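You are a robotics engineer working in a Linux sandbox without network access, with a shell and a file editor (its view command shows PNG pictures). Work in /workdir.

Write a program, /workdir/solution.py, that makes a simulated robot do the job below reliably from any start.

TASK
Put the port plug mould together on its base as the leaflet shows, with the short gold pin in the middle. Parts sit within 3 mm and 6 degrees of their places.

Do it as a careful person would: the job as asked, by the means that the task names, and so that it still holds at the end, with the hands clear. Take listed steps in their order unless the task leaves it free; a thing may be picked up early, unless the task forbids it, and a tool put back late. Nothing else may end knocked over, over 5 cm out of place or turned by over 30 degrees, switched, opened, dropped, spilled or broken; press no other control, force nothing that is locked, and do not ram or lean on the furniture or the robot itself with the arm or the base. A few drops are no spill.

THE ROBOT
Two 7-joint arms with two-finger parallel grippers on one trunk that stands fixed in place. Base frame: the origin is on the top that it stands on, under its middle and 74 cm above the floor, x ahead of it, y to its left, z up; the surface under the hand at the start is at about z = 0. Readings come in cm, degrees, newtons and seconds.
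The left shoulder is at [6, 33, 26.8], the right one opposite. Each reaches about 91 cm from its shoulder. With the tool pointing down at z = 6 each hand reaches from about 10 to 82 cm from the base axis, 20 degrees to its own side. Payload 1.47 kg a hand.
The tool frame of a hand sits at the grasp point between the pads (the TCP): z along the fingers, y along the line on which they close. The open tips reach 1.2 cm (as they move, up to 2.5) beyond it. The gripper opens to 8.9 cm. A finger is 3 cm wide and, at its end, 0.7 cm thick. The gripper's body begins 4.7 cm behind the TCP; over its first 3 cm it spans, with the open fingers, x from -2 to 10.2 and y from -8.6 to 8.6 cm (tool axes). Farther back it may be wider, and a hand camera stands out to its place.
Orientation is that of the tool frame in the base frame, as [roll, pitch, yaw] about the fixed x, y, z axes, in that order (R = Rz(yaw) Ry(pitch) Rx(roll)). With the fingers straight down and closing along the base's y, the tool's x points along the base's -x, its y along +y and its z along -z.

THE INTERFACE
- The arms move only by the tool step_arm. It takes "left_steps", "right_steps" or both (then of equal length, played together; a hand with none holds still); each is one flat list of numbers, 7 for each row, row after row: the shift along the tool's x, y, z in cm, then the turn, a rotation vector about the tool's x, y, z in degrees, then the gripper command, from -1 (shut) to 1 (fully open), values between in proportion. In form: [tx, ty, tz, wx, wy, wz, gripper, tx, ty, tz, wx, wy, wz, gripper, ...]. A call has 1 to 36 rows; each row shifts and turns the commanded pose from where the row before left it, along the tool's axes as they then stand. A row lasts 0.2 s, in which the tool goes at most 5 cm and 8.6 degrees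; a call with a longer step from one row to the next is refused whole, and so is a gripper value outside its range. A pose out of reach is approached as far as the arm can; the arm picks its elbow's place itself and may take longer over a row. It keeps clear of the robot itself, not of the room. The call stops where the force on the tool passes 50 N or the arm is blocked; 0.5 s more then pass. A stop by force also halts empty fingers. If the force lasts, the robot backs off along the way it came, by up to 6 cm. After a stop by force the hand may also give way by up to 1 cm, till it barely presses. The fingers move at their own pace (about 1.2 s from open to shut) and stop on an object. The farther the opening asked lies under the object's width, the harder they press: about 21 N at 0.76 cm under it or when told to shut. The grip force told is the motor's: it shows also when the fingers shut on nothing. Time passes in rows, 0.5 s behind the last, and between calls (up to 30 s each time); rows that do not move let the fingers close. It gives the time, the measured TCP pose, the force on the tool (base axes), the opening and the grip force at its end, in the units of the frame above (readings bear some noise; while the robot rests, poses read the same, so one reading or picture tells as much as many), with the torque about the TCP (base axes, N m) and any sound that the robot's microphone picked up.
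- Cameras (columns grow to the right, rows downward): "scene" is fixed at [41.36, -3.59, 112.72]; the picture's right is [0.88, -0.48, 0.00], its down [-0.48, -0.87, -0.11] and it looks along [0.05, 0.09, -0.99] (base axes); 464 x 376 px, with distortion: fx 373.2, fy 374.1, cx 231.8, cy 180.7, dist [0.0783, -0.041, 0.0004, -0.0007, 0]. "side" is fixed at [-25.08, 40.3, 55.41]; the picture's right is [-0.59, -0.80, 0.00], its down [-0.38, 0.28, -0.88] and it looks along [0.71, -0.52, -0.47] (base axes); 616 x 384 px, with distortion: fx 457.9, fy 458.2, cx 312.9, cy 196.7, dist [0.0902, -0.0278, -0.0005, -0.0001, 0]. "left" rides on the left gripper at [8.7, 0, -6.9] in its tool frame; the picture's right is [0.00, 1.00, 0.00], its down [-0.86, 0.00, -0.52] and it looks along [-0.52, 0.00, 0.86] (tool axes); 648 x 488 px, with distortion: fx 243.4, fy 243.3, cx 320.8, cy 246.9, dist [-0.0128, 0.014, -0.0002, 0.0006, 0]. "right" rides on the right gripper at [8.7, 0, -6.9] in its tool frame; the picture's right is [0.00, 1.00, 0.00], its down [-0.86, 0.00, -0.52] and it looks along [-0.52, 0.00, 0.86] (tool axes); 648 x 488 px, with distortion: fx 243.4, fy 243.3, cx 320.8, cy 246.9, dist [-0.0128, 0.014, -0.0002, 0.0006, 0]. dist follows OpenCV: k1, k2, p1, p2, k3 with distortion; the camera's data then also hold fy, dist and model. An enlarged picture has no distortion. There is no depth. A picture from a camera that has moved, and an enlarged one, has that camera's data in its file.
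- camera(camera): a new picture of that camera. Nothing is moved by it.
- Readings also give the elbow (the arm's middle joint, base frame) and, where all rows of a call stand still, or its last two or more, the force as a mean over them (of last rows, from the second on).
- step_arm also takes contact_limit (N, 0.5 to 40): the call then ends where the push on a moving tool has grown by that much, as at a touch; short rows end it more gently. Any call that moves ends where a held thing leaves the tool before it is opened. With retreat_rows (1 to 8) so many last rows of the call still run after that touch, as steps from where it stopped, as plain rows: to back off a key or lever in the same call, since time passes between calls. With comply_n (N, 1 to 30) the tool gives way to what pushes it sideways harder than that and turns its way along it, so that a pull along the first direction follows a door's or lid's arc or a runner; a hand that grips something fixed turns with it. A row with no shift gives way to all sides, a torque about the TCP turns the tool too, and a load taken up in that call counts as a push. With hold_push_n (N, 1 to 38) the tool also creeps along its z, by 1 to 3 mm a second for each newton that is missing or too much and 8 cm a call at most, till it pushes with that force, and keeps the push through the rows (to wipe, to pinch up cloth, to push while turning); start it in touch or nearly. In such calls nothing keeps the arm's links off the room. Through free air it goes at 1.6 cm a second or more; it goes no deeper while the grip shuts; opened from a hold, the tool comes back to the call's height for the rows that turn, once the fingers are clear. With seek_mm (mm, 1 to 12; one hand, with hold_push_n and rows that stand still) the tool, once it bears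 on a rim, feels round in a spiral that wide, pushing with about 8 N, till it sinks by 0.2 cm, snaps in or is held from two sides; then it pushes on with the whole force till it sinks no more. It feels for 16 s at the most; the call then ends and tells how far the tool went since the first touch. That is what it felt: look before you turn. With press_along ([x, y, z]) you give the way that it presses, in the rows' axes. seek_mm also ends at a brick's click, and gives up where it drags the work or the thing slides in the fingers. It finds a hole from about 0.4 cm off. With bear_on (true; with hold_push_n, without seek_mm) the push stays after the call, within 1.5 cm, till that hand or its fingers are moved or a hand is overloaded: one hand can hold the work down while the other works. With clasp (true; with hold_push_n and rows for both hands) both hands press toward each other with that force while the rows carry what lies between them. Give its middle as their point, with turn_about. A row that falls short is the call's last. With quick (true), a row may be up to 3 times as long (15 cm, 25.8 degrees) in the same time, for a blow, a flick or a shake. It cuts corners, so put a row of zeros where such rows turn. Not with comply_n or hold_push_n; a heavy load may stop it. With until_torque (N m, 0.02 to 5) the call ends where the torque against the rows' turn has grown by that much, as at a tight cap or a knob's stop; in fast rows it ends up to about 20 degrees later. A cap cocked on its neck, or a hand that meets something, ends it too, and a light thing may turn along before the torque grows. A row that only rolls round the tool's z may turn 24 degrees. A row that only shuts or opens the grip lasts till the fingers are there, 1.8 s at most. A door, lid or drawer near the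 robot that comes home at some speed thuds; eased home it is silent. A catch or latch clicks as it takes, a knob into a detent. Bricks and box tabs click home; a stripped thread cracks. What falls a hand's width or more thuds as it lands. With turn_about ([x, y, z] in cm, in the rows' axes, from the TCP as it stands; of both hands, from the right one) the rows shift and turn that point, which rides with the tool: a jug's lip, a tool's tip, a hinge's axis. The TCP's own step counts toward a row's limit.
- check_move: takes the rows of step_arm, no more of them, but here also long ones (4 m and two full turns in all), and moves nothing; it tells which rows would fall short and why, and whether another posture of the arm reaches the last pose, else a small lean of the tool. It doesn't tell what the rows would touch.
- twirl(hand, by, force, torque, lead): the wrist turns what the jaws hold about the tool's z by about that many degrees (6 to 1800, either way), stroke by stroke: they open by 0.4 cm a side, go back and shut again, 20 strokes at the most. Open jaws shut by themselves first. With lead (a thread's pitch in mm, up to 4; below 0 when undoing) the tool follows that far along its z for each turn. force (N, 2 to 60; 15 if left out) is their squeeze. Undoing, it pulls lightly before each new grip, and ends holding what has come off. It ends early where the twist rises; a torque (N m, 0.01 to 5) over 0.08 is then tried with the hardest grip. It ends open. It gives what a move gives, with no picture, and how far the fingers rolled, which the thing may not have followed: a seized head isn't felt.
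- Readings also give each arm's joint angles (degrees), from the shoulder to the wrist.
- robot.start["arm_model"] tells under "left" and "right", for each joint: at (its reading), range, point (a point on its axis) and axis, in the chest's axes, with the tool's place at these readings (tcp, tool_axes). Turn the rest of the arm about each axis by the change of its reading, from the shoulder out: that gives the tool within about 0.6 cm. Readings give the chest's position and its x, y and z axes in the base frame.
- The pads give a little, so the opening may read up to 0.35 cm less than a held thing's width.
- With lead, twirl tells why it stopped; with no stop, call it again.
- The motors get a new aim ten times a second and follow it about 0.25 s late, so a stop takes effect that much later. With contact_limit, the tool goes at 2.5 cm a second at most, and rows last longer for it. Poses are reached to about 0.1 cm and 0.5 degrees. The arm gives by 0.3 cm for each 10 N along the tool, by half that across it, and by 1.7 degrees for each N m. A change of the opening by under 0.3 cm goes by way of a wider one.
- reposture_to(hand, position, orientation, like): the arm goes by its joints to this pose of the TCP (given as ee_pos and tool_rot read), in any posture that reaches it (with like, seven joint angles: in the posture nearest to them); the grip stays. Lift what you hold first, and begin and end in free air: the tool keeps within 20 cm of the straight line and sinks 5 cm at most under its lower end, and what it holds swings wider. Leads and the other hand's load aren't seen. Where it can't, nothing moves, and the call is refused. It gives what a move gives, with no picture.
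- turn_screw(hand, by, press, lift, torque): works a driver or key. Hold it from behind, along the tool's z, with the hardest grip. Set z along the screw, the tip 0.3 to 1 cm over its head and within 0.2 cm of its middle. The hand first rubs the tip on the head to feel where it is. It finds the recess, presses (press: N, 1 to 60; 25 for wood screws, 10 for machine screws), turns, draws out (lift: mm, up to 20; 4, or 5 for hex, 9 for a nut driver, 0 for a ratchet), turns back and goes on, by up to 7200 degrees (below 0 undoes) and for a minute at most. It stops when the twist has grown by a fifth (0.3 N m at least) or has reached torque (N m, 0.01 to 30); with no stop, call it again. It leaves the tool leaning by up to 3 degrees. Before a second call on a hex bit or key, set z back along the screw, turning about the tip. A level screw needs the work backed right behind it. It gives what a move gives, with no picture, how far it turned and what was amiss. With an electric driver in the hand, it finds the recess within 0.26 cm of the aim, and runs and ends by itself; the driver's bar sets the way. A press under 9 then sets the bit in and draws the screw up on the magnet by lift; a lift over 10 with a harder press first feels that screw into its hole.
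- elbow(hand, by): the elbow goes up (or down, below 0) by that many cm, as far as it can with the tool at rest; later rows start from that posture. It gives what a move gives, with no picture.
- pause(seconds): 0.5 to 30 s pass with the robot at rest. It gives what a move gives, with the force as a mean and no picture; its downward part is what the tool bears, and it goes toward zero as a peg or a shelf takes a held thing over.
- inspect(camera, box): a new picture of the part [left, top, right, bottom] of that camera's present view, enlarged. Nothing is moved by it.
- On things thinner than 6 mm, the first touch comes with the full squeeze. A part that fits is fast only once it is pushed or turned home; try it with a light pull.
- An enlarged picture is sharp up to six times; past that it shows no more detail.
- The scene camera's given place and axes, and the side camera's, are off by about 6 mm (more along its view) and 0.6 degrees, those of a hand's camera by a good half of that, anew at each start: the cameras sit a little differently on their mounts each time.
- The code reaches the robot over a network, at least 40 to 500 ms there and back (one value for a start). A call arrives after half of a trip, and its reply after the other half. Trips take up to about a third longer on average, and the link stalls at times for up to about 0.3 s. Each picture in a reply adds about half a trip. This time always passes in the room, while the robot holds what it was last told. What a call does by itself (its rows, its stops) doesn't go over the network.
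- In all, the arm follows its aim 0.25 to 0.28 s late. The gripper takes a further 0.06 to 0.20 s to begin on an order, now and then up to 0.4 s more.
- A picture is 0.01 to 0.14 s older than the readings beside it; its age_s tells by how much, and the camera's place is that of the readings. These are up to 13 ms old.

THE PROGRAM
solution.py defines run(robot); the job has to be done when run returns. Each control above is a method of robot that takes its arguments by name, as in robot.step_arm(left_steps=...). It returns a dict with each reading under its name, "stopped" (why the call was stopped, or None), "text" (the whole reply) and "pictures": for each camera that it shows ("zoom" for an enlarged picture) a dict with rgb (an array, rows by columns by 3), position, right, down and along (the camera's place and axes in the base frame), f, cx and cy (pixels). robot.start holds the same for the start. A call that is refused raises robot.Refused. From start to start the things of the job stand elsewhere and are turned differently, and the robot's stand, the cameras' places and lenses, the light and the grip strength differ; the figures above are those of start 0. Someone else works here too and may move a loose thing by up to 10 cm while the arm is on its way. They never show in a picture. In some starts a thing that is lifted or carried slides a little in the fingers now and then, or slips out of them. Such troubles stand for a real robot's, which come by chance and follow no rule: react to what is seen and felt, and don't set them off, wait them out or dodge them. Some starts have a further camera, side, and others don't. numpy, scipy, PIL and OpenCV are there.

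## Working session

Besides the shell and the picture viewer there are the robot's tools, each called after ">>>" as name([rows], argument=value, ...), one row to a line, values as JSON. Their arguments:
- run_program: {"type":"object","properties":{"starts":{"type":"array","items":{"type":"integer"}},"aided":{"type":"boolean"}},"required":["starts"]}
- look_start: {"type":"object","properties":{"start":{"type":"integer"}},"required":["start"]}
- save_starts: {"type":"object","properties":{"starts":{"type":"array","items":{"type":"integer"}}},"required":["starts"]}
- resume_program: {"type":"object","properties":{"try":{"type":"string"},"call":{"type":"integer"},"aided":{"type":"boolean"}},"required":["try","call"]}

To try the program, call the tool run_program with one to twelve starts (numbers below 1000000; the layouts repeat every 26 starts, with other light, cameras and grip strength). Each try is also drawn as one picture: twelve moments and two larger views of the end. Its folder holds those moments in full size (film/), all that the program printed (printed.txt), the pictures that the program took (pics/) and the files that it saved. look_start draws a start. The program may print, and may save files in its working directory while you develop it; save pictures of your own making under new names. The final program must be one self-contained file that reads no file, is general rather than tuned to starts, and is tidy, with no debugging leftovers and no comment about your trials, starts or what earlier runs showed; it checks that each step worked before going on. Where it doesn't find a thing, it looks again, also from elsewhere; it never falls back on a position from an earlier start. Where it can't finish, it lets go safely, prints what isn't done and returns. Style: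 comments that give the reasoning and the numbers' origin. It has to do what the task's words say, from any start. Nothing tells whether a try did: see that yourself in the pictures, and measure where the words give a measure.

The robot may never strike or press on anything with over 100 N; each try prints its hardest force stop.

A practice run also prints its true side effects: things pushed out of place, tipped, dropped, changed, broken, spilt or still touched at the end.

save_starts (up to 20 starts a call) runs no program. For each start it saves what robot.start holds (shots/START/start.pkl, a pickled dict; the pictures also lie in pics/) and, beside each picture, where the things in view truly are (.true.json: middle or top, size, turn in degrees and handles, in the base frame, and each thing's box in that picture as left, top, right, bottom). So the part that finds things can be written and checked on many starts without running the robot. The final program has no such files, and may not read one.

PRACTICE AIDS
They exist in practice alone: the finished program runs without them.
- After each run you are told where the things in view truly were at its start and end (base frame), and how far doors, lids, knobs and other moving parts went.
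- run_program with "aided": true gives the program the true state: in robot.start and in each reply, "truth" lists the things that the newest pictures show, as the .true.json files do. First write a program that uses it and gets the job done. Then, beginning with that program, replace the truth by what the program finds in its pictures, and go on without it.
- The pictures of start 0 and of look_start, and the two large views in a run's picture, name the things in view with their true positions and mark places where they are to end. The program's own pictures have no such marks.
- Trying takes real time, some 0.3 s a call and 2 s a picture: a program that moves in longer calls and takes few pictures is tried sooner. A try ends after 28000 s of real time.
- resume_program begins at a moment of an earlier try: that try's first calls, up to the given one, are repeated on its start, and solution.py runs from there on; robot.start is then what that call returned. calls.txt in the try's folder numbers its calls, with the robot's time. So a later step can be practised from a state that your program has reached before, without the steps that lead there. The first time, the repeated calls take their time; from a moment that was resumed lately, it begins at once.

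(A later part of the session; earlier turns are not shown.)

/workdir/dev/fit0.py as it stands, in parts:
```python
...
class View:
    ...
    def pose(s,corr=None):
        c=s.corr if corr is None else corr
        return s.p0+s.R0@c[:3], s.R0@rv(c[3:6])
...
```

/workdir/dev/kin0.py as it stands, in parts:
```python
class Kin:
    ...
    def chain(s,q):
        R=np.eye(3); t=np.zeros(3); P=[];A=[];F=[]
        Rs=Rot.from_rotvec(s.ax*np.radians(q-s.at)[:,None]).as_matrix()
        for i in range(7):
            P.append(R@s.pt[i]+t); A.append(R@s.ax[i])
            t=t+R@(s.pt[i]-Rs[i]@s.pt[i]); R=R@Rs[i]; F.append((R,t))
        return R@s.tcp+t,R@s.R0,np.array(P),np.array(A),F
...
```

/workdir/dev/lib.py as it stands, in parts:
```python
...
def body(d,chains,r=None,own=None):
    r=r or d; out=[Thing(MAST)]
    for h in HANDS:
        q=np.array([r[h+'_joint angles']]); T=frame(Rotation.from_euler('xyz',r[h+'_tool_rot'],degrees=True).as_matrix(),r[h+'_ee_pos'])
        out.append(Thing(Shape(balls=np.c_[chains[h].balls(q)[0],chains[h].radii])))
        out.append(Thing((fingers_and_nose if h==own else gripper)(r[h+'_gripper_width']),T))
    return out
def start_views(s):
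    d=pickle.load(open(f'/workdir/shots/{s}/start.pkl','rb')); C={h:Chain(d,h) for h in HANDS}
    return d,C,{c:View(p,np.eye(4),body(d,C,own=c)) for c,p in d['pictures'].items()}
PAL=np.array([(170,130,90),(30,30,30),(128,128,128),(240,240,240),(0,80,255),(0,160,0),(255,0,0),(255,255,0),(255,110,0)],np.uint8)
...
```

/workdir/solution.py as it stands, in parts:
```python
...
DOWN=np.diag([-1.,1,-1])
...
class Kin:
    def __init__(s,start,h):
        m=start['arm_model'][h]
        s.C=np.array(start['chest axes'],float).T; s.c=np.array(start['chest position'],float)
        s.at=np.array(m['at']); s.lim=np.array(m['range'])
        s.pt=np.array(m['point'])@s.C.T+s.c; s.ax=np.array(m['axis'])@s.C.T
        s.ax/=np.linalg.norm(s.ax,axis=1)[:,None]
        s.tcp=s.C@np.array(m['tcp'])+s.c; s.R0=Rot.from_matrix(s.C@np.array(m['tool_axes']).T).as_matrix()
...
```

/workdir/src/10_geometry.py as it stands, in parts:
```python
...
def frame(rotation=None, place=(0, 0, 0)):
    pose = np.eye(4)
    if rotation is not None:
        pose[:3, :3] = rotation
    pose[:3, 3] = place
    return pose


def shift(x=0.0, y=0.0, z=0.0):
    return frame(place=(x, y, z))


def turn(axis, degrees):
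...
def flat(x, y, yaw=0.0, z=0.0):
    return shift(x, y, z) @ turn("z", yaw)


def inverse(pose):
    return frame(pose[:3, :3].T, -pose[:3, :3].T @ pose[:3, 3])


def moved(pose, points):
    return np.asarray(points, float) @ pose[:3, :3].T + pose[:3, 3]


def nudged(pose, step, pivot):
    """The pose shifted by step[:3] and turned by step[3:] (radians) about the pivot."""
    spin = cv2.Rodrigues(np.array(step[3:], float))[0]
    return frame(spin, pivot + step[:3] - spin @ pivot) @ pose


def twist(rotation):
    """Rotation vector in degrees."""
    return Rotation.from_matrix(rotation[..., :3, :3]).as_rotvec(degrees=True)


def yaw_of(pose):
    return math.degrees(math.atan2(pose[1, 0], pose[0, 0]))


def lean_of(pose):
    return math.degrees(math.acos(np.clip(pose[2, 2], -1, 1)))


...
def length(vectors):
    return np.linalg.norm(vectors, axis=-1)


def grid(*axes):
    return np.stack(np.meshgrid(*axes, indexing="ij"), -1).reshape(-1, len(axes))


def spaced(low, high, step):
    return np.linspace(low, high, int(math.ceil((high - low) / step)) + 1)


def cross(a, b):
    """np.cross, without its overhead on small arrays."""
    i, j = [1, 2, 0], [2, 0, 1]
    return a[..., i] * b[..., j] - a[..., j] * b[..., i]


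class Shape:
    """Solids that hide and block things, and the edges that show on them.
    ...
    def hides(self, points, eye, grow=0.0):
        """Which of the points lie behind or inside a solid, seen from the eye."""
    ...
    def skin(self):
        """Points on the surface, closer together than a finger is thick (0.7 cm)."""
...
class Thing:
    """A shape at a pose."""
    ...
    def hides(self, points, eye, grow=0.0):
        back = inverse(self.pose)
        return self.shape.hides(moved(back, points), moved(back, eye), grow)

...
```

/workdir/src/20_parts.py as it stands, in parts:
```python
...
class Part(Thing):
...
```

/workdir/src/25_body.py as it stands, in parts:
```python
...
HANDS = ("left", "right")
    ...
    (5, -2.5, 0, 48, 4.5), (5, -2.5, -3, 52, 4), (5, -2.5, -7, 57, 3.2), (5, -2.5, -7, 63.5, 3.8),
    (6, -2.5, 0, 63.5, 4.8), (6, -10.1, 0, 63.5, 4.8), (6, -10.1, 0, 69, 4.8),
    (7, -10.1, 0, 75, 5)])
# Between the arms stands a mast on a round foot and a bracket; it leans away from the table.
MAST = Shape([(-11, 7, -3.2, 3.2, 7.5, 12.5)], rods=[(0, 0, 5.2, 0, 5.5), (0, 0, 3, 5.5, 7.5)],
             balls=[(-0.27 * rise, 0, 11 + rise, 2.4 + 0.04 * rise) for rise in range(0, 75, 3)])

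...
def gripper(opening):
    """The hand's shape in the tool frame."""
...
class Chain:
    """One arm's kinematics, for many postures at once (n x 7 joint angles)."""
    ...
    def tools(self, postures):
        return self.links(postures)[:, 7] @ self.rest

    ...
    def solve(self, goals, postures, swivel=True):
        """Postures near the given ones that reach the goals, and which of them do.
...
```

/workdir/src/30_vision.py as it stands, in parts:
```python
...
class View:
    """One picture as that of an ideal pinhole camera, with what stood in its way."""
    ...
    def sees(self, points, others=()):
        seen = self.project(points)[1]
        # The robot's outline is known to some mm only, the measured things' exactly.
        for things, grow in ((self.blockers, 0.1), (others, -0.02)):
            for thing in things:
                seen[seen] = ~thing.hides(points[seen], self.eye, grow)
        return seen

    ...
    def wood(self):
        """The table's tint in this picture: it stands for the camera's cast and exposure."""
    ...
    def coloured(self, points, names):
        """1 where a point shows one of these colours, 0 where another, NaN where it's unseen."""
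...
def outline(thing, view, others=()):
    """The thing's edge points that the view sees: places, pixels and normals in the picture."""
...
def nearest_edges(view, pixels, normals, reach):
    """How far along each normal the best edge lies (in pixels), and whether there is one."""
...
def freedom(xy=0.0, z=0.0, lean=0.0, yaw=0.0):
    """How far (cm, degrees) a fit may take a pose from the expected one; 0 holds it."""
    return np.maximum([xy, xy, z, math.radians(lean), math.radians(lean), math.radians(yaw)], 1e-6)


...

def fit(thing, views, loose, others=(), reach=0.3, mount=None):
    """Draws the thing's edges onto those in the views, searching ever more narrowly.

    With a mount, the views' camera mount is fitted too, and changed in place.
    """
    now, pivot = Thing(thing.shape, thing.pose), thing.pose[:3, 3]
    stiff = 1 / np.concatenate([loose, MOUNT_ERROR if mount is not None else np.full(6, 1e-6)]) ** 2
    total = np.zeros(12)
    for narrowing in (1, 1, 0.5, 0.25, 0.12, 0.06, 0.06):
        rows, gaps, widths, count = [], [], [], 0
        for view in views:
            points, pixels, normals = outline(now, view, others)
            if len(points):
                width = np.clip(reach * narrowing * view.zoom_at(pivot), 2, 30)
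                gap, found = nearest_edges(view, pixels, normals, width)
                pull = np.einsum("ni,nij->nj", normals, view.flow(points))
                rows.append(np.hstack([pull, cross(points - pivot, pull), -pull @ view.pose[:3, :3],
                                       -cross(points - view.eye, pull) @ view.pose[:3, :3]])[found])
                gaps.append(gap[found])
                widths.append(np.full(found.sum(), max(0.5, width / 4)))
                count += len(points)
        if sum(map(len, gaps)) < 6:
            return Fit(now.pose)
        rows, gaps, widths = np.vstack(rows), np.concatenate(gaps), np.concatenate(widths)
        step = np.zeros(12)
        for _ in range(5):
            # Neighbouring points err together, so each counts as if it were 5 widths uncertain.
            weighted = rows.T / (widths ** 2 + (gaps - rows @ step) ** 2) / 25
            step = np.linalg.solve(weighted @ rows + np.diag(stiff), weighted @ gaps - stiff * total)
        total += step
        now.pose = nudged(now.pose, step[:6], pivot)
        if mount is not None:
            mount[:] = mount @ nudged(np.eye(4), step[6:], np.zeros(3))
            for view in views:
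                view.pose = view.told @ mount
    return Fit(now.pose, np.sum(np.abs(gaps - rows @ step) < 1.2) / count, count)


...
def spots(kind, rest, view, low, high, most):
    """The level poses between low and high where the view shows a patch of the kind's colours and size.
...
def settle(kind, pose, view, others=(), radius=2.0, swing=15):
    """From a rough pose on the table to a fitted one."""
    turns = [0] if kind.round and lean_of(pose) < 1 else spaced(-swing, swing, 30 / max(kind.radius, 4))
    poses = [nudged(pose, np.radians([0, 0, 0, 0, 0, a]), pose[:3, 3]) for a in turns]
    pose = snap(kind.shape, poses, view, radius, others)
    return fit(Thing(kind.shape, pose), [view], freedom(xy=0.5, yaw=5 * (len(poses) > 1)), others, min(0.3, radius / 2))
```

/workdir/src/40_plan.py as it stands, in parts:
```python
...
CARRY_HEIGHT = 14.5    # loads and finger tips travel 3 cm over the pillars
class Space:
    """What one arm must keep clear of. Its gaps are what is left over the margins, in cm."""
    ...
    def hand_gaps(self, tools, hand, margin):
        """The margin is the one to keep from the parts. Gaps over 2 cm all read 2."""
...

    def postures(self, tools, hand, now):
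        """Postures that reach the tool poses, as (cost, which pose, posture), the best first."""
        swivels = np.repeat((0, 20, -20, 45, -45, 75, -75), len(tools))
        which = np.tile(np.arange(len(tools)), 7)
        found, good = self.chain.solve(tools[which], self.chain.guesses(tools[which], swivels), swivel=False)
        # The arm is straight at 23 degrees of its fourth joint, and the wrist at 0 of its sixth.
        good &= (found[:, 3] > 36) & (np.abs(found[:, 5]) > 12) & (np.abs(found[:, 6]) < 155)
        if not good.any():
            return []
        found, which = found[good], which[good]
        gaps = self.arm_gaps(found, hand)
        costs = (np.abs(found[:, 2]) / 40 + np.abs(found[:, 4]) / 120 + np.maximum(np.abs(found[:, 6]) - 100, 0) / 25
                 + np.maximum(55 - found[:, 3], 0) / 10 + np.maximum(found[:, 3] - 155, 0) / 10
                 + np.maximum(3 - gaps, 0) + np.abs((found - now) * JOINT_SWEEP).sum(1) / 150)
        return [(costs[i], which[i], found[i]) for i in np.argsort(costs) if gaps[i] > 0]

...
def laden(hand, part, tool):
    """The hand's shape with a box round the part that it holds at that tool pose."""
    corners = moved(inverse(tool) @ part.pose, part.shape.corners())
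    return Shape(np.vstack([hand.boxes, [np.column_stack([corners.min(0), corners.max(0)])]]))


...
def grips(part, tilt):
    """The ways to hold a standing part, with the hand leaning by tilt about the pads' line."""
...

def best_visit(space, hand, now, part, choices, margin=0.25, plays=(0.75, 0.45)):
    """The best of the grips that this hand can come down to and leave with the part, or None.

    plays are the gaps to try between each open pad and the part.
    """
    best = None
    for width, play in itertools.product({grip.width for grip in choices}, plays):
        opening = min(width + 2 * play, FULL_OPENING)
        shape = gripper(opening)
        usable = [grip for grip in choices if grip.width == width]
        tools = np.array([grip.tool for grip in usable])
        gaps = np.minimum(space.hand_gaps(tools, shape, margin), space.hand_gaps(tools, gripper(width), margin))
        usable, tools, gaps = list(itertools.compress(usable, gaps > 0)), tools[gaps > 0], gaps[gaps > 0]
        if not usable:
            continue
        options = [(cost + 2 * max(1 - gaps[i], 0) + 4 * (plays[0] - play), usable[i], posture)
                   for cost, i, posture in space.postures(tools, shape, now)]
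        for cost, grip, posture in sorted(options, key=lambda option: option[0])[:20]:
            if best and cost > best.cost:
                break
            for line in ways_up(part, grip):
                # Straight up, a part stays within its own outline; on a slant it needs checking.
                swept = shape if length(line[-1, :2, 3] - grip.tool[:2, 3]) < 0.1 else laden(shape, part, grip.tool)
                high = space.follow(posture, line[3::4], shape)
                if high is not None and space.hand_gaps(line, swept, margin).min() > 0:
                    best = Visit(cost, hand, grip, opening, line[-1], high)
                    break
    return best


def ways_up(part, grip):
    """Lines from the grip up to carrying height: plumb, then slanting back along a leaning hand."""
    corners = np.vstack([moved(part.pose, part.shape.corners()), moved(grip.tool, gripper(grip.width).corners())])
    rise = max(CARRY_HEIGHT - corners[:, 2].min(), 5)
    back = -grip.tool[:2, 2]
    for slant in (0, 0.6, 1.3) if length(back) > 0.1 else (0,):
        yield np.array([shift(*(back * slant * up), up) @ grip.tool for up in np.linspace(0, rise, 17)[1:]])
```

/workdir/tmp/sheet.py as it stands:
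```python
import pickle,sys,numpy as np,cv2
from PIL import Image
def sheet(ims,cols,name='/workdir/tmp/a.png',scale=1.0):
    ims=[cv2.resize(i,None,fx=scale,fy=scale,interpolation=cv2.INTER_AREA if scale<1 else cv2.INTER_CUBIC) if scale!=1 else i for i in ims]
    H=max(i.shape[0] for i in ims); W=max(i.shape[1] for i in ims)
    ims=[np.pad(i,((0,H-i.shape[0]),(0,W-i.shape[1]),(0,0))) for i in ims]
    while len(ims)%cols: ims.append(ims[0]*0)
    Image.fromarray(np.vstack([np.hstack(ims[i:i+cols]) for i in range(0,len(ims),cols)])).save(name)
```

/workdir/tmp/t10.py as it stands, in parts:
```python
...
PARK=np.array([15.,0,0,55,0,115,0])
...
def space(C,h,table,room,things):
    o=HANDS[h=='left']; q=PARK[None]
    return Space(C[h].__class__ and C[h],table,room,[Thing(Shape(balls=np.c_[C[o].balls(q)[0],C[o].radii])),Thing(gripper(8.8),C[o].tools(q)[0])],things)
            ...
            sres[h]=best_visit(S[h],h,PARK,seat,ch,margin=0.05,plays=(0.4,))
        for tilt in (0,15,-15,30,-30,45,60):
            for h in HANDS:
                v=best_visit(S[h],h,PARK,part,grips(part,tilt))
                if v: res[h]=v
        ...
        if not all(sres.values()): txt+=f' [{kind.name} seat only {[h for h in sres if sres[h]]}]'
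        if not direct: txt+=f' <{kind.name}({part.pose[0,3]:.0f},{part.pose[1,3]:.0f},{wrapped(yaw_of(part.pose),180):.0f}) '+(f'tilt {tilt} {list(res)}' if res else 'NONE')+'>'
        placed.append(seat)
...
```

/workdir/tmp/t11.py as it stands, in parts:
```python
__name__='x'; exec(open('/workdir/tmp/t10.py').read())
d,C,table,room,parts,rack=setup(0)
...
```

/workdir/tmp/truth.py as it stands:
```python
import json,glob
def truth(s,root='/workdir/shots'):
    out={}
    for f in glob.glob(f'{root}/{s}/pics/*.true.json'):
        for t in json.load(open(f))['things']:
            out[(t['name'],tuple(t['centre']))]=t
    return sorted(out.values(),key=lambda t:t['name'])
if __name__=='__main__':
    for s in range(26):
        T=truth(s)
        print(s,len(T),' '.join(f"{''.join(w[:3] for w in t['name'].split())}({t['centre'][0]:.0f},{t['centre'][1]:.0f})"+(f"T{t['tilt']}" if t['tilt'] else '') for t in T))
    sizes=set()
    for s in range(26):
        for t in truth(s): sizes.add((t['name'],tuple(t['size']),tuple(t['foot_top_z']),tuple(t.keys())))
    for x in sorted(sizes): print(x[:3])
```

View /workdir/tmp/a.png

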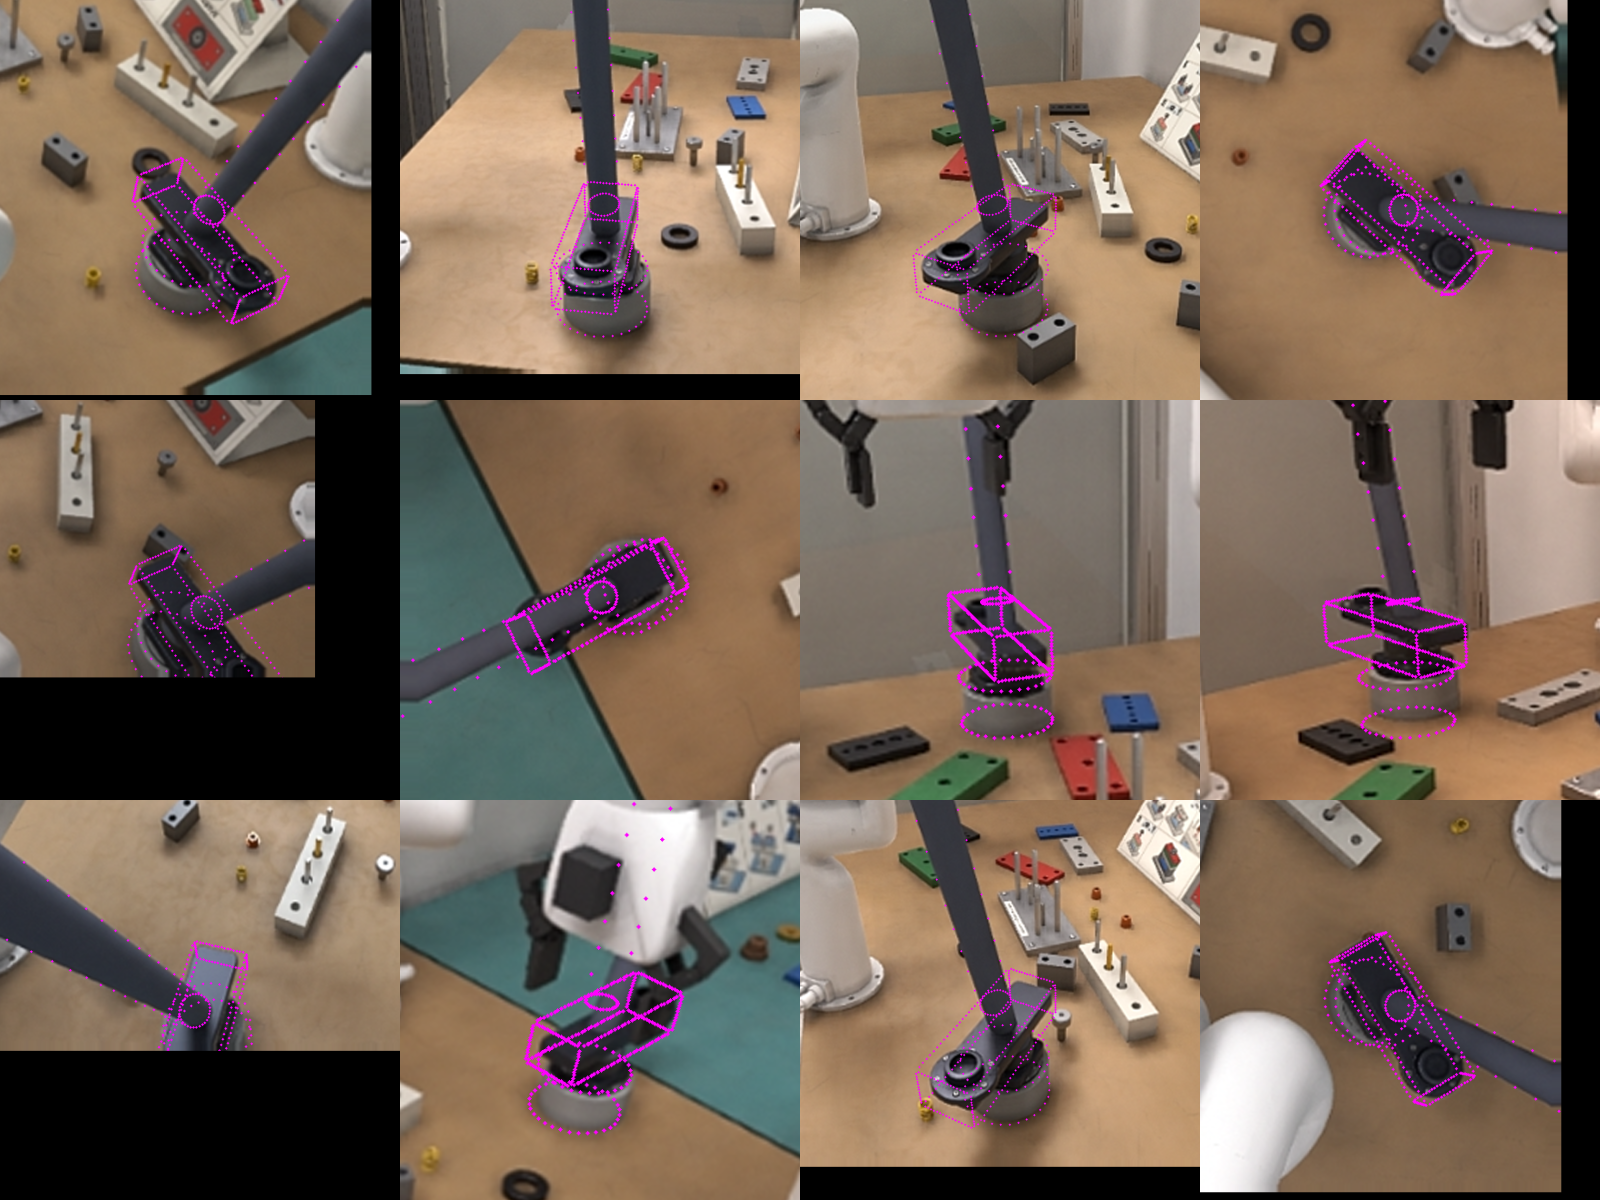

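```bash
cd /workdir; export OMP_NUM_THREADS=1; python3 - <<'E'
p='/workdir/src/25_body.py'; s=open(p).read()
s=s.replace('''(6, -10.1, 0, 69, 4.8),
    (7, -10.1, 0, 75, 5)])''','''(6, -10.1, 0, 69, 4.8)])''')
s=s.replace('''MAST = Shape([(-11, 7, -3.2, 3.2, 7.5, 12.5)], rods=[(0, 0, 5.2, 0, 5.5), (0, 0, 3, 5.5, 7.5)],
             balls=[(-0.27 * rise, 0, 11 + rise, 2.4 + 0.04 * rise) for rise in range(0, 75, 3)])''',
'''MAST = Shape([(-4, 7, -2.9, 2.9, 7.5, 11.4)], rods=[(0, 0, 5.1, 0, 5.5), (0, 0, 4, 5.5, 7.5), (-7.3, 0, 3.9, 7.5, 12.3)],
             balls=[(-0.26 * rise, 0, 11 + rise, max(2.1, rise / 9)) for rise in range(0, 76, 2)])''')
open(p,'w').write(s)
p='/workdir/src/40_plan.py'; s=open(p).read()
old=s[s.index('    def postures(self'):s.index('        if not good.any():\n            return []')]
new='''    def postures(self, tools, hand, now, chance=None):
        """Postures that reach the tool poses, as (cost, which pose, posture), the best first.

        They are plain elbow-up ones; with chance, any that random guesses lead to.
        """
        if chance is None:
            which = np.tile(np.arange(len(tools)), 7)
            guesses = self.chain.guesses(tools[which], np.repeat((0, 20, -20, 45, -45, 75, -75), len(tools)))
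        else:
            which = np.arange(400) % len(tools)
            guesses = self.chain.guesses(tools[which], 0) + chance.normal(size=(400, 7)) * (35, 25, 50, 20, 80, 40, 60)
        found, good = self.chain.solve(tools[which], guesses, swivel=chance is not None)
        # The arm is straight at 23 degrees of its fourth joint, and the wrist at 0 of its sixth.
        good &= (found[:, 3] > 36) & (np.abs(found[:, 5]) > 12) & (np.abs(found[:, ::2]).max(1) < 155)
'''
s=s.replace(old,new)
s=s.replace('''def best_visit(space, hand, now, part, choices, margin=0.25, plays=(0.75, 0.45)):''','''def best_visit(space, hand, now, part, choices, margin=0.25, plays=(0.75, 0.45), chance=None):''')
s=s.replace("space.postures(tools, shape, now)]","space.postures(tools, shape, now, chance)]")
s=s.replace("for line in ways_up(part, grip):","for line in ways_up(part, grip, space.mould.pose[:2, 3]):")
old=s[s.index('def ways_up'):]
new='''def ways_up(part, grip, middle):
    """Lines from the grip up to carrying height: plumb, or slanting toward the table's middle or the wrist."""
    corners = np.vstack([moved(part.pose, part.shape.corners()), moved(grip.tool, gripper(grip.width).corners())])
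    rise = max(CARRY_HEIGHT - corners[:, 2].min(), 5)
    inward, back = middle - grip.tool[:2, 3], -grip.tool[:2, 2]
    slants = [np.zeros(2)]
    if length(inward) > 20:
        slants += [inward / length(inward) * share for share in (0.3, 0.8)]
    if length(back) > 0.1:
        slants += [back * 0.6, back * 1.3]
    for slant in slants:
        yield np.array([shift(*(slant * up), up) @ grip.tool for up in np.linspace(0, rise, 17)[1:]])
'''
s=s.replace(old,new)
open(p,'w').write(s)
p='/workdir/tmp/t10.py'; s=open(p).read()
s=s.replace('''        for tilt in (0,15,-15,30,-30,45,60):
            for h in HANDS:
                v=best_visit(S[h],h,PARK,part,grips(part,tilt))''','''        for ch,tilt in itertools.product((None,np.random.default_rng(0)),(0,15,-15,30,-30,45,60)):
            for h in HANDS:
                v=best_visit(S[h],h,PARK,part,grips(part,tilt),chance=ch)''')
s=s.replace("if not direct: txt","if not direct or ch: txt").replace("f'tilt {tilt} {list(res)}'","f'tilt {tilt} {list(res)}'+(f' odd {list(res.values())[0].posture.round(0)}' if ch else '')")
open(p,'w').write(s)
E
(python3 tmp/t10.py $(seq 0 12) > tmp/o1.txt & python3 tmp/t10.py $(seq 13 25) > tmp/o2.txt; wait); cat tmp/o1.txt tmp/o2.txt
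```

```text
0  <ejector plate(85,-7,89) NONE> 7
1  <ejector plate(3,-16,-77) NONE> <retainer plate(4,14,-16) tilt 45 ['right']> <spring(72,-0,-4) tilt 15 ['left', 'right']> <spacer block(64,28,26) tilt 0 ['left']> 12
2  <ejector plate(15,4,-86) NONE> <ejector pin(75,15,10) tilt 15 ['left']> <spring(83,-9,-25) tilt 30 ['right']> <spacer block(64,-1,82) tilt 0 ['left', 'right']> <sprue bush(73,-6,-18) tilt 15 ['left', 'right']> 11
3  <spacer block(41,-13,69) tilt 0 ['left', 'right']> <core plate(82,-17,-5) tilt 30 ['right']> <cavity plate(89,11,64) NONE> 8
4  <ejector plate(0,21,-84) NONE> <spring(76,-5,25) tilt 15 ['right']> <cavity plate(5,-16,-72) NONE> <locating ring(86,10,-43) tilt 45 ['left']> 12
5  <spring(4,-7,56) NONE> <spacer block(46,-10,20) tilt 0 ['left', 'right']> <core insert(46,-18,-56) NONE> <sprue bush(8,-19,-68) tilt -15 ['left']> 15
6  <ejector plate(87,6,38) NONE> <retainer plate(86,-18,-67) NONE> <core plate(73,-0,-61) tilt 15 ['left']> <sprue bush(14,-26,-20) tilt -30 ['right']> 8
7  <gold pin(74,10,-35) tilt 15 ['left']> <ejector pin(77,7,-35) tilt 15 ['left']> <retainer plate(14,4,-66) tilt 60 ['left']> <spring(85,-2,-28) tilt 45 ['left', 'right']> <core insert(77,-11,-55) tilt 15 ['right']> 7
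8  <retainer plate(4,18,66) NONE> <spring(82,7,3) tilt 30 ['left']> <spacer block(78,-13,34) tilt 15 ['right']> <locating ring(83,13,-83) tilt 30 ['left']> 7
9  <ejector plate(80,1,-59) tilt 30 ['left']> <spring(7,3,-78) NONE> <spring(3,-7,22) NONE> <spacer block(18,28,-46) tilt -15 ['right']> <spacer block(12,-20,-42) tilt -30 ['left', 'right']> <core insert(5,13,-53) tilt 15 ['left', 'right']> <locating ring(4,-21,-2) NONE> 25
10  <ejector plate(78,-22,-49) tilt 15 ['right']> <retainer plate(82,7,-21) tilt 30 ['left']> <cover plate(71,-0,84) tilt 15 ['right']> 5
11  <ejector plate(81,1,76) NONE> <retainer plate(79,20,-28) tilt 15 ['left']> <spacer block(9,17,-1) tilt 45 ['left']> 9
12  <ejector plate(80,24,47) tilt 15 ['left']> <retainer plate(88,-20,-46) NONE> <spring(33,-34,31) tilt -30 ['left']> <spacer block(5,13,-25) tilt 15 ['left', 'right']> <cover plate(71,2,-89) tilt 15 ['left']> 10
13  <retainer plate(88,-7,78) NONE> <core insert(10,3,56) tilt -15 ['left', 'right']> 8
14  <ejector plate(5,-13,1) tilt 30 ['right']> <spacer block(80,-10,31) tilt 15 ['right']> <locating ring(82,7,64) tilt 30 ['left']> 8
15  <retainer plate(89,-9,-76) NONE> <spring(11,2,-64) tilt -15 ['left', 'right']> <cover plate(72,2,-24) tilt 15 ['left']> 9
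16  <spacer block(8,-22,10) tilt -30 ['right']> <spacer block(-6,-9,68) tilt -15 ['left']> 5
17  <ejector plate(83,8,-80) NONE> <spring(-5,-18,33) tilt 30 ['left', 'right']> <spacer block(23,9,3) tilt 0 ['left', 'right']> 9
18  <spring(13,-22,-73) tilt 15 ['left']> <spacer block(3,-13,59) tilt 15 ['left', 'right']> <core insert(45,21,46) tilt 15 ['left']> <core insert(6,-4,-25) NONE> 11
19  <retainer plate(84,7,-44) tilt 45 ['left']> <spring(33,-10,29) NONE> <cover plate(84,-5,-2) tilt 45 ['right']> 8
20  <spring(10,-1,61) tilt -15 ['left', 'right']> <spring(12,20,40) tilt 15 ['right']> <spacer block(11,-20,16) tilt -15 ['left']> 5
21  <retainer plate(10,7,-10) NONE> <spring(86,7,-9) tilt 45 ['left']> <spacer block(50,-9,21) tilt 0 ['left', 'right']> <spacer block(72,-6,-72) tilt 0 ['right']> <locating ring(81,-1,25) tilt 30 ['left', 'right']> 38
22  <ejector plate(80,21,-40) tilt 15 ['left']> <retainer plate(87,-4,-36) NONE> 8
23  <retainer plate(86,-8,15) tilt 45 ['right']> <spring(13,22,-46) tilt -15 ['right']> <core insert(9,-5,-75) tilt -15 ['left', 'right']> 6
24  <spring(-8,6,-12) tilt -30 ['left']> <spacer block(20,3,14) tilt 0 ['left', 'right']> <sprue bush(10,-2,32) tilt -15 ['left', 'right']> 5
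25  <ejector plate(80,6,5) tilt 30 ['left']> <retainer plate(85,-19,-47) tilt 60 ['right']> 5
```

```bash
cd /workdir
python3 - <<'E'
p='/workdir/src/30_vision.py'; s=open(p).read()
s=s.replace('''def fit(thing, views, loose, others=(), reach=0.3, mount=None):
    """Draws the thing's edges onto those in the views, searching ever more narrowly.

    With a mount, the views' camera mount is fitted too, and changed in place.
    """
    now, pivot = Thing(thing.shape, thing.pose), thing.pose[:3, 3]
    stiff = 1 / np.concatenate([loose, MOUNT_ERROR if mount is not None else np.full(6, 1e-6)]) ** 2
''','''def fit(thing, views, loose, others=(), reach=0.3, about=None, mount=None):
    """Draws the thing's edges onto those in the views, searching ever more narrowly.

    loose counts along and about the axes of the pose about (else level ones at the thing's foot).
    With a mount, the views' camera mount is fitted too, and changed in place.
    """
    now = Thing(thing.shape, thing.pose)
    about = shift(*thing.pose[:3, 3]) if about is None else about
    pivot, axes = about[:3, 3], about[:3, :3]
    stiff = 1 / np.concatenate([loose, MOUNT_ERROR if mount is not None else np.full(6, 1e-6)]) ** 2
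''')
s=s.replace("np.hstack([pull, cross(points - pivot, pull), -pull","np.hstack([pull @ axes, cross(points - pivot, pull) @ axes, -pull")
s=s.replace("now.pose = nudged(now.pose, step[:6], pivot)","now.pose = nudged(now.pose, np.append(axes @ step[:3], axes @ step[3:6]), pivot)")
s+='''

def colour_share(part, view, others=()):
    """How much of what the view shows of the part has its colours (NaN if it shows none of it)."""
    eye = moved(inverse(part.pose), view.eye)
    local = part.shape.skin()
    # Tops show the colour best; a part that isn't upright or has no top to speak of shows it all over.
    if part.upright and part.kind not in (GOLD_PIN, STEEL_PIN):
        local = local[local[:, 2] > part.kind.height - 0.3]
    local = local[~part.shape.hides(local, eye, -0.02)] * (0.8, 0.8, 1)
    points = moved(part.pose, local)
    shown = view.coloured(points[view.sees(points, others)], part.kind.colours)
    shown = shown[~np.isnan(shown)]
    return shown.mean() if len(shown) > 2 else math.nan


def find_leaflet(base, views):
    """The front edge of the leaflet, which faces a long side of the base; None if it isn't seen."""
    board = moved(LEAFLET_STANCE, np.vstack([grid(spaced(-20, 20, 5), [1.2], [0]),
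                                             grid([-20, -10, 0, 10, 20], [4, 8, 12, 16, 22, 28], [0])]))
    table = np.vstack([grid(spaced(-20, 20, 5), [-1.2], [0]),
                       moved(LEAFLET_STANCE, grid([-22.2, 22.2], [0.5, 2, 4, 6, 9, 12], [0]))])
    poses = np.array([base @ turn("z", side) @ flat(*place) for side in (0, 180)
                      for place in grid(spaced(-27, 27, 1.5), spaced(18, 32, 1), spaced(-12, 12, 3))])
    # Each point votes: the table's wood should show round the board, and not on it.
    votes = 0
    for view, (points, sign) in itertools.product(views, ((table, 1), (board, -1))):
        placed = points @ poses[:, :3, :3].transpose(0, 2, 1) + poses[:, None, :3, 3]
        votes += sign * np.nansum(view.coloured(placed, ("wood",)) - 0.5, 1)
    rough = poses[votes.argmax()] @ LEAFLET_STANCE
    found = fit(Thing(LEAFLET, rough), views, freedom(xy=1, yaw=3), reach=1.5)
    return found.pose @ inverse(LEAFLET_STANCE) if votes.max() > 15 and found.count > 40 else None
'''
open(p,'w').write(s)
E
cat > src/50_rig.py <<'E'


# ---------------------------------------------------------------------------
# The robot's controls, in terms of poses
# ---------------------------------------------------------------------------

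class Setback(Exception):
    """A step didn't work out; the job takes a fresh look and tries it again."""


class Rig:
    def __init__(self, robot):
        self.robot, self.now = robot, robot.start
        self.chains = {hand: Chain(robot.start, hand) for hand in HANDS}
        self.aims = {hand: self.tool(hand) for hand in HANDS}
        self.openings = dict.fromkeys(HANDS, FULL_OPENING)
        self.screens = [Thing(MAST)]    # fixed things that stand in the cameras' way
        self.mounts = {camera: np.eye(4) for camera in robot.start["pictures"]}
        self.first = {camera: View(picture, np.eye(4), self._blockers(camera))
                      for camera, picture in robot.start["pictures"].items()}
        self.lenses = {hand: inverse(self.tool(hand)) @ self.first[hand].told for hand in HANDS}

    def tool(self, hand):
        return frame(Rotation.from_euler("xyz", self.now[hand + "_tool_rot"], degrees=True).as_matrix(),
                     self.now[hand + "_ee_pos"])

    def posture(self, hand):
        return np.array(self.now[hand + "_joint angles"], float)

    def width(self, hand):
        return float(np.clip(self.now[hand + "_gripper_width"], 0, FULL_OPENING))

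    def body(self, hand, shape=gripper):
        """The arm and its hand as things."""
        chain = self.chains[hand]
        balls = np.column_stack([chain.balls(self.posture(hand)[None])[0], chain.radii])
        return [Thing(Shape(balls=balls)), Thing(shape(self.width(hand)), self.tool(hand))]

    def _blockers(self, camera):
        return self.screens + [thing for hand in HANDS
                               for thing in self.body(hand, fingers_and_nose if hand == camera else gripper)]

    def look(self, camera, points=None):
        """A new picture: the whole view, or one enlarged round these points (None if they are out of sight)."""
        first = self.first[camera]
        if points is None:
            picture = self.robot.camera(camera=camera)["pictures"][camera]
        else:
            pose = (self.tool(camera) @ self.lenses[camera] if camera in HANDS else first.told) @ self.mounts[camera]
            local = moved(inverse(pose), points)
            pixels = first.f * local[:, :2] / np.maximum(local[:, 2:], 1) + first.centre
            if not ((local[:, 2] > 1) & (pixels > 0).all(1) & (pixels < first.size).all(1)).any():
                return None
            low, high = np.clip([pixels.min(0), pixels.max(0)], 0, first.size)
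            # Pictures are sharp up to six times.
            size = first.size * np.clip(((high - low + 12) / first.size).max(), 1 / 6, 0.98)
            corner = np.clip((low + high - size) / 2, 0, first.size - size)
            box = [int(n) for n in (*corner, *(corner + size))]
            picture = self.robot.inspect(camera=camera, box=box)["pictures"]["zoom"]
        return View(picture, self.mounts[camera], self._blockers(camera), first.wood[:2])

    def look_at(self, camera, thing, border=1.0):
        corners = moved(thing.pose, thing.shape.corners())
        return self.look(camera, (corners[:, None] + grid([-border, border], [-border, border], [0])).reshape(-1, 3))

    def rows(self, hand, poses, **options):
        """Takes the aim through these poses, one to a row. Gives why the arm stopped, or None."""
        command = 2 * self.openings[hand] / FULL_OPENING - 1
        for at in range(0, len(poses), 36):
            numbers = []
            for pose in poses[at:at + 36]:
                step = inverse(self.aims[hand]) @ pose
                numbers += [*step[:3, 3], *twist(step), command]
                self.aims[hand] = pose
            self.now = self.robot.step_arm(**{hand + "_steps": [float(n) for n in numbers]}, **options)
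            if self.now["stopped"] or length(self.aims[hand][:3, 3] - self.tool(hand)[:3, 3]) > 0.6:
                self.aims[hand] = self.tool(hand)
                return self.now["stopped"] or "the hand fell short"
        return None

    def line(self, hand, goal, pace=2.5, **options):
        """Moves straight to the goal, at about pace cm a row, setting off and ending gently."""
        start = self.aims[hand]
        way = np.append(goal[:3, 3] - start[:3, 3], np.radians(twist(goal @ inverse(start))))
        count = math.ceil(max(length(way[:3]) / pace, math.degrees(length(way[3:])) / 6, 1))
        steps = [0.3, 0.6] + [1] * (count - 1) + [0.6, 0.3] if count > 1 and pace > 1 else [1] * count
        shares = np.cumsum(steps) / np.sum(steps)
        return self.rows(hand, [nudged(start, way * share, start[:3, 3]) for share in shares], **options)

    def offset(self, hand, goal):
        """The aim that brings the hand to the goal if it stays as far off its aim as it is now."""
        tool, aim = self.tool(hand), self.aims[hand]
        return frame(aim[:3, :3] @ tool[:3, :3].T @ goal[:3, :3], goal[:3, 3] + aim[:3, 3] - tool[:3, 3])

    def exactly(self, hand, goal, **options):
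        """Moves to the goal and corrects what is left, since a move alone ends up to 1 mm off."""
        stop = self.line(hand, goal, **options)
        for _ in range(3):
            tool = self.tool(hand)
            if stop or (length(goal[:3, 3] - tool[:3, 3]) < 0.03 and length(twist(goal @ inverse(tool))) < 0.25):
                break
            stop = self.line(hand, self.offset(hand, goal), **options)
        return stop

    def open(self, hand, opening):
        """Opens or shuts the fingers; a row that does only that lasts till they are there."""
        self.openings[hand] = min(opening, FULL_OPENING)
        self.rows(hand, [self.aims[hand]])

    def swing(self, hand, goal):
        """A straight joint move, cut into pieces that reposture_to takes as they are."""
        chain, start = self.chains[hand], self.posture(hand)
        for count in range(1, 9):
            places = chain.tools(np.linspace(start, goal, 8 * count + 1))[:, :3, 3]
            pieces = [places[8 * i:8 * i + 9] for i in range(count)]
            # It picks another way if the tool would stray 20 cm from the line or sink 5 cm under its lower end.
            if all(length(piece - np.linspace(piece[0], piece[-1], 9)).max() < 12
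                   and piece[:, 2].min() > piece[::8, 2].min() - 3 for piece in pieces):
                break
        for posture in np.linspace(start, goal, count + 1)[1:]:
            tool = chain.tools(posture[None])[0]
            try:
                self.now = self.robot.reposture_to(
                    hand=hand, position=tool[:3, 3].tolist(), like=posture.tolist(),
                    orientation=Rotation.from_matrix(tool[:3, :3]).as_euler("xyz", degrees=True).tolist())
            except self.robot.Refused as refusal:
                return str(refusal)
            self.aims[hand] = self.tool(hand) if self.now["stopped"] else tool
            if self.now["stopped"]:
                return self.now["stopped"]
        return None
E
cat > src/60_scene.py <<'E'


# ---------------------------------------------------------------------------
# Knowing where everything is, and getting about in it
# ---------------------------------------------------------------------------

# Upper arm upright, hand high and turned a little inward: clear of the wall and of the other arm's work.
PARKED = np.array([15.0, 0, 0, 55, 0, 115, 0])
# The most telling colours and the largest things first, so that their likes aren't taken for smaller ones.
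LOOSE_KINDS = (RACK, CAVITY, COVER, RETAINER, CORE, EJECTOR, SPACER, RING, BUSH, INSERT, SPRING)
PINS = (GOLD_PIN, STEEL_PIN)


class Scene:
    def __init__(self, robot):
        self.rig = Rig(robot)
        self.chance = np.random.default_rng(0)
        self.table = None       # the base's pose, with y toward the wall
        self.room = []
        self.loose, self.placed = [], []
        self.held = None        # the part in a hand
        self.bases = {}         # the base's pose as each calibrated hand sees it

    def things(self, *but):
        return [thing for thing in [Thing(BASE.shape, self.table)] + self.placed + self.loose if thing not in but]

    # -- getting about ------------------------------------------------------

    def space(self, hand, *but, other_parked=False):
        other = HANDS[hand == "left"]
        body = self.rig.body(other)
        if other_parked:
            chain = self.rig.chains[other]
            body = [Thing(Shape(balls=np.column_stack([chain.balls(PARKED[None])[0], chain.radii]))),
                    Thing(gripper(FULL_OPENING), chain.tools(PARKED[None])[0])]
        return Space(self.rig.chains[hand], self.table, self.room, body, self.things(*but))

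    def travel(self, hand, posture):
        """Takes the arm to a posture by a checked way, with the other arm parked."""
        if posture is not PARKED:
            self.park(HANDS[hand == "left"])
        shape = gripper(self.rig.width(hand))
        if self.held:
            shape = laden(shape, self.held, self.rig.tool(hand))
        route = self.space(hand).route(self.rig.posture(hand), posture, shape, self.chance)
        if route is None:
            raise Setback(f"no way for the {hand} arm")
        for via in route:
            stop = self.rig.swing(hand, via)
            if stop:
                raise Setback(stop)

    def park(self, hand):
        if length(self.rig.tool(hand)[:3, 3] - self.rig.chains[hand].tools(PARKED[None])[0, :3, 3]) > 3:
            self.travel(hand, PARKED)

    def aim_camera(self, hand, point, distance, stances):
        """Brings the hand's camera to look at the point, from the best of the stances (heading, tilt).

        At heading 0 the camera is on the hand's far side. Gives whether one of them could be reached.
        """
        rig = self.rig
        away = point - rig.chains[hand].shoulder
        tools = []
        for heading, tilt in stances:
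            tool = turn("z", math.degrees(math.atan2(away[1], away[0])) + 180 + heading) @ DOWN @ turn("y", tilt)
            lens = tool @ rig.lenses[hand]
            tools.append(shift(*(point - distance * lens[:3, 2] - lens[:3, 3])) @ tool)
        tools, shape = np.array(tools), gripper(rig.width(hand))
        space = self.space(hand, other_parked=True)
        tools = tools[space.hand_gaps(tools, shape, 2) > 0]
        options = space.postures(tools, shape, rig.posture(hand)) if len(tools) else []
        if options:
            self.travel(hand, options[0][2])
        return bool(options)

    # -- the fixed things ---------------------------------------------------

    def find_room(self):
        """Finds the base and the leaflet; the wall and the table's edges follow from them."""
        rig = self.rig
        views = rig.first
        for attempt in range(3):
            found = [(settle(BASE, pose, view), camera) for camera, view in views.items()
                     for pose in spots(BASE, np.eye(4), view, (10, -50), (90, 50), 3)]
            # The hand cameras are nearer and better placed than the fixed ones, so they come first.
            found = [(f.share + (camera in HANDS), f.pose) for f, camera in found if f.share > 0.6 and f.count > 180]
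            base = max(found, key=lambda f: f[0])[1] if found else None
            leaflet = None if base is None else find_leaflet(base, [views[c] for c in views if c != "side"])
            if leaflet is not None:
                self.table = base if (inverse(base) @ leaflet)[1, 3] > 0 else base @ turn("z", 180)
                self.room = [Thing(LEAFLET, leaflet @ LEAFLET_STANCE), Thing(LEAFLET_FOOT, leaflet), Thing(MAST)]
                rig.screens = self.room
                return
            # Nothing is known of the room yet, but straight up is free, and gives a wider view.
            for hand in HANDS:
                rig.line(hand, shift(z=6) @ rig.aims[hand])
            views = {camera: rig.look(camera) for camera in views}
        raise Setback("the base and the leaflet are not to be seen")

    def calibrate(self, hand):
        """Finds how the hand's camera really sits, from the base seen from all round.

        Turning the hand shows the camera's offset; leaning it and changing the distance show its tilt.
        """
        if hand in self.bases:
            return
        rig, views = self.rig, []
        self.park(HANDS[hand == "left"])
        rig.open(hand, FULL_OPENING)
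        base = Thing(BASE.shape, self.table)
        for heading, tilt, distance in ((-110, 0, 27), (-55, -25, 36), (0, 0, 25), (0, 20, 38), (55, -25, 26), (110, 0, 34)):
            stances = [(heading + change, tilt) for change in (0, -20, 20)]
            if self.aim_camera(hand, moved(self.table, (0, 0, 4)), distance, stances):
                views.append(rig.look_at(hand, base))
        for reach in (1.0, 0.2):
            found = fit(base, views, freedom(xy=1, z=0.05, yaw=2), self.loose + self.placed, reach, mount=rig.mounts[hand])
            base.pose = found.pose
        if len(views) < 3 or found.share < 0.55:
            rig.mounts[hand][:] = np.eye(4)
            raise Setback(f"the {hand} camera could not be calibrated")
        self.table = self.bases[hand] = base.pose

    # -- the loose things ---------------------------------------------------

    def missing(self):
        """The kinds of which some part is not accounted for."""
        known = [part.kind for part in self.loose + self.placed + [self.held] if part]
        wanted = [RACK] + [kind for kind, _, _ in STEPS]
        return [kind for kind in LOOSE_KINDS + PINS if known.count(kind) < wanted.count(kind)]

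    def on_table(self, place):
        local = moved(inverse(self.table), place)[..., :2]
        return (local > TABLE_LOW).all(-1) & (local < TABLE_HIGH).all(-1)

    def overlaps(self, part, depth=0.4):
        points = moved(part.pose, part.shape.skin())
        return any(thing.distance(points).min() < -depth for thing in self.things(part) + self.room)

    def spot_parts(self, camera):
        """Looks for the missing parts from where the camera is: the whole view first, then each likely spot closely."""
        wide = self.rig.look(camera)
        corners = moved(self.table, grid(*zip(TABLE_LOW, TABLE_HIGH), [0]))[:, :2]
        for kind in LOOSE_KINDS:
            for rough in spots(kind, np.eye(4), wide, corners.min(0), corners.max(0), 12) if kind in self.missing() else ():
                middle = rough[None, :3, 3] + (0, 0, 0.3)
                if not self.on_table(middle[0]) or any(t.distance(middle)[0] < 0.3 for t in self.things() + self.room):
                    continue
                view = self.rig.look_at(camera, Thing(kind.shape, rough), 3)
                if view is None:
                    continue
                found = settle(kind, rough, view, self.things(), swing=90 if kind is SPACER else 15)
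                part = Part(kind, found.pose)
                if self.bears_out(part, found, view) and not self.overlaps(part):
                    self.loose.append(part)
                    if kind not in self.missing():
                        break
        self.spot_pins(camera)

    def spot_pins(self, camera):
        rack = next((part for part in self.loose if part.kind is RACK), None)
        if rack is None or not set(PINS) & set(self.missing()):
            return
        for x, y in RACK_HOLES:
            pose = rack.pose @ shift(x, y, RACK_FLOOR)
            if any(length(part.pose[:3, 3] - pose[:3, 3]) < 1 for part in self.loose):
                continue
            view = self.rig.look_at(camera, Thing(STEEL_PIN.shape, pose))
            for kind in PINS:
                if view is not None and kind in self.missing():
                    found = settle(kind, pose, view, self.things(), radius=0.4)
                    part = Part(kind, found.pose)
                    if self.bears_out(part, found, view):
                        self.loose.append(part)
                        break

    def bears_out(self, part, found, view):
        """Whether the view shows the part there. True fits have 0.7 and more of their edges, false ones under 0.5."""
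        return found.share > 0.6 and found.count > 20 and colour_share(part, view, self.things(part)) > 0.35

    def survey(self, hand):
        """Looks over the table, from one place after another, till every part is found."""
        self.calibrate(hand)
        stances = [(heading, tilt) for heading in range(-120, 121, 30) for tilt in (-25, -10)]
        for x, y in ((0, 5), (30, 0), (-30, 0), (40, 20), (-40, 20), (40, -20), (-40, -20)):
            if not self.missing():
                return
            if self.aim_camera(hand, moved(self.table, (x, y, 0)), 48, stances):
                self.spot_parts(hand)
E
cat > dev/build.py <<'E'
import glob,sys
src=''.join(open(f).read() for f in sorted(glob.glob('/workdir/src/[0-9]*.py')))
for t in sys.argv[1:]: src+='\n\n'+open(f'/workdir/dev/{t}.py').read()
compile(src,'s','exec'); open('/workdir/solution.py','w').write(src); print(len(src.splitlines()),'lines')
E
cat > dev/debug.py <<'E'
# ---- development only: logging ----
import time as _time, pickle as _pickle, os as _os, sys as _sys
np.set_printoptions(precision=2,suppress=True,linewidth=200)
_LOG=open('log.txt','w'); _os.makedirs('fits',exist_ok=True); _N=[0,0]; _RIG=[None]
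def log(*a):
    print(f'[{_N[0]} t{_RIG[0].now["time"] if _RIG[0] else 0:.0f} c{_time.process_time():.0f}]',*a,file=_LOG,flush=True)
def _p(T): return f'({T[0,3]:.2f},{T[1,3]:.2f},{T[2,3]:.2f} yaw{yaw_of(T):.1f} lean{min(lean_of(T),180-lean_of(T)):.1f})'
class _Spy:
    def __init__(s,robot): s.r=robot; s.start=robot.start; s.Refused=robot.Refused
    def __getattr__(s,name):
        f=getattr(s.r,name)
        def call(**k):
            _N[0]+=1
            try: r=f(**k)
            except s.r.Refused as e:
                log('REFUSED',name,e); raise
            odd={a:b for a,b in r.items() if a not in s.start and 'mean force' not in a and b is not None}
            if odd and name not in('camera','inspect'): log('  reply',odd)
            if r.get('truth'): s.truth=r['truth']
            return r
        return call
_init=Rig.__init__
def _i(s,robot): _init(s,_Spy(robot)); _RIG[0]=s
Rig.__init__=_i
_rows=Rig.rows
def _r(s,hand,poses,**k):
    stop=_rows(s,hand,poses,**k); T=s.tool(hand); n=s.now
    log(f'rows {hand[0]} n{len(poses)}',k or '',_p(T),'off',T[:3,3]-poses[-1][:3,3],twist(T@inverse(poses[-1])),'F',n[hand+'_force'],'w',n[hand+'_gripper_width'],'q',s.posture(hand).round(0).astype(int),stop or '')
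    return stop
Rig.rows=_r
_swing=Rig.swing
def _s(s,hand,goal):
    n=_N[0]; stop=_swing(s,hand,goal); T=s.tool(hand)
    log(f'swing {hand[0]} x{_N[0]-n}',_p(T),'off',T[:3,3]-s.aims[hand][:3,3],'q',s.posture(hand).round(0).astype(int),'dq',(s.posture(hand)-goal).round(0).astype(int),'F',s.now[hand+'_force'],'w',s.now[hand+'_gripper_width'],stop or '')
    return stop
Rig.swing=_s
_look=Rig.look
def _l(s,camera,points=None):
    v=_look(s,camera,points)
    if v is not None: v.n=_N[0]; v.cam=camera; v.readings={k:x for k,x in s.now.items() if k not in('pictures','text','truth','arm_model')}; v.mount=s.mounts[camera].copy()
    if v is not None: _pickle.dump((v.cam,v.readings,v.mount),open(f'fits/{v.n:04d}.pkl','wb'))
    return v
Rig.look=_l
_fit=fit
def _name(shape): return next((k.name for k in [BASE,RACK]+[s[0] for s in STEPS] if k.shape is shape),'other').replace(' ','_')
def fit(thing,views,loose,others=(),reach=0.3,about=None,mount=None):
    f=_fit(thing,views,loose,others,reach,about,mount)
    log('fit',_name(thing.shape),[getattr(v,'n',0) for v in views],_p(f.pose),'d',f.pose[:3,3]-thing.pose[:3,3],twist(f.pose@inverse(thing.pose)),f'share {f.share:.2f} n{f.count}',*((mount[:3,3],twist(mount)) if mount is not None else ()))
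    if len(views)==1 and getattr(views[0],'n',0):
        v=views[0]; im=v.rgb.copy(); P,uv,n=outline(Thing(thing.shape,f.pose),v,others)
        if len(P):
            g,ok=nearest_edges(v,uv,n,2)
            for p,o in zip(uv,ok&(abs(g)<1.2)): cv2.circle(im,(int(p[0]*16),int(p[1]*16)),20,(0,255,0) if o else (255,0,255),-1,cv2.LINE_AA,4)
        _N[1]+=1; cv2.putText(im,f'{v.n} {_name(thing.shape)} {f.share:.2f}',(5,24),0,0.8,(255,255,0),2)
        cv2.imwrite(f'fits/{v.n:04d}_{_N[1]:04d}_{_name(thing.shape)}.jpg',im[...,::-1])
    return f
E
cat > dev/exp1.py <<'E'
def run(robot):
    s=Scene(robot); s.find_room()
    hand=min(HANDS,key=lambda h:moved(inverse(s.table),s.rig.chains[h].shoulder)[1])
    s.survey(hand)
    for p in s.loose: print(p.kind.name,_p(p.pose))
    print('missing',[k.name for k in s.missing()],s.rig.now['time'],_time.process_time())
    _pickle.dump(dict(table=s.table,room=[t.pose for t in s.room],loose=[(p.kind.name,p.pose) for p in s.loose]),open('scene.pkl','wb'))
    s.calibrate(HANDS[hand=='left']); print({h:_p(b) for h,b in s.bases.items()})
E
python3 dev/build.py debug exp1
```

```text
1367 lines
```

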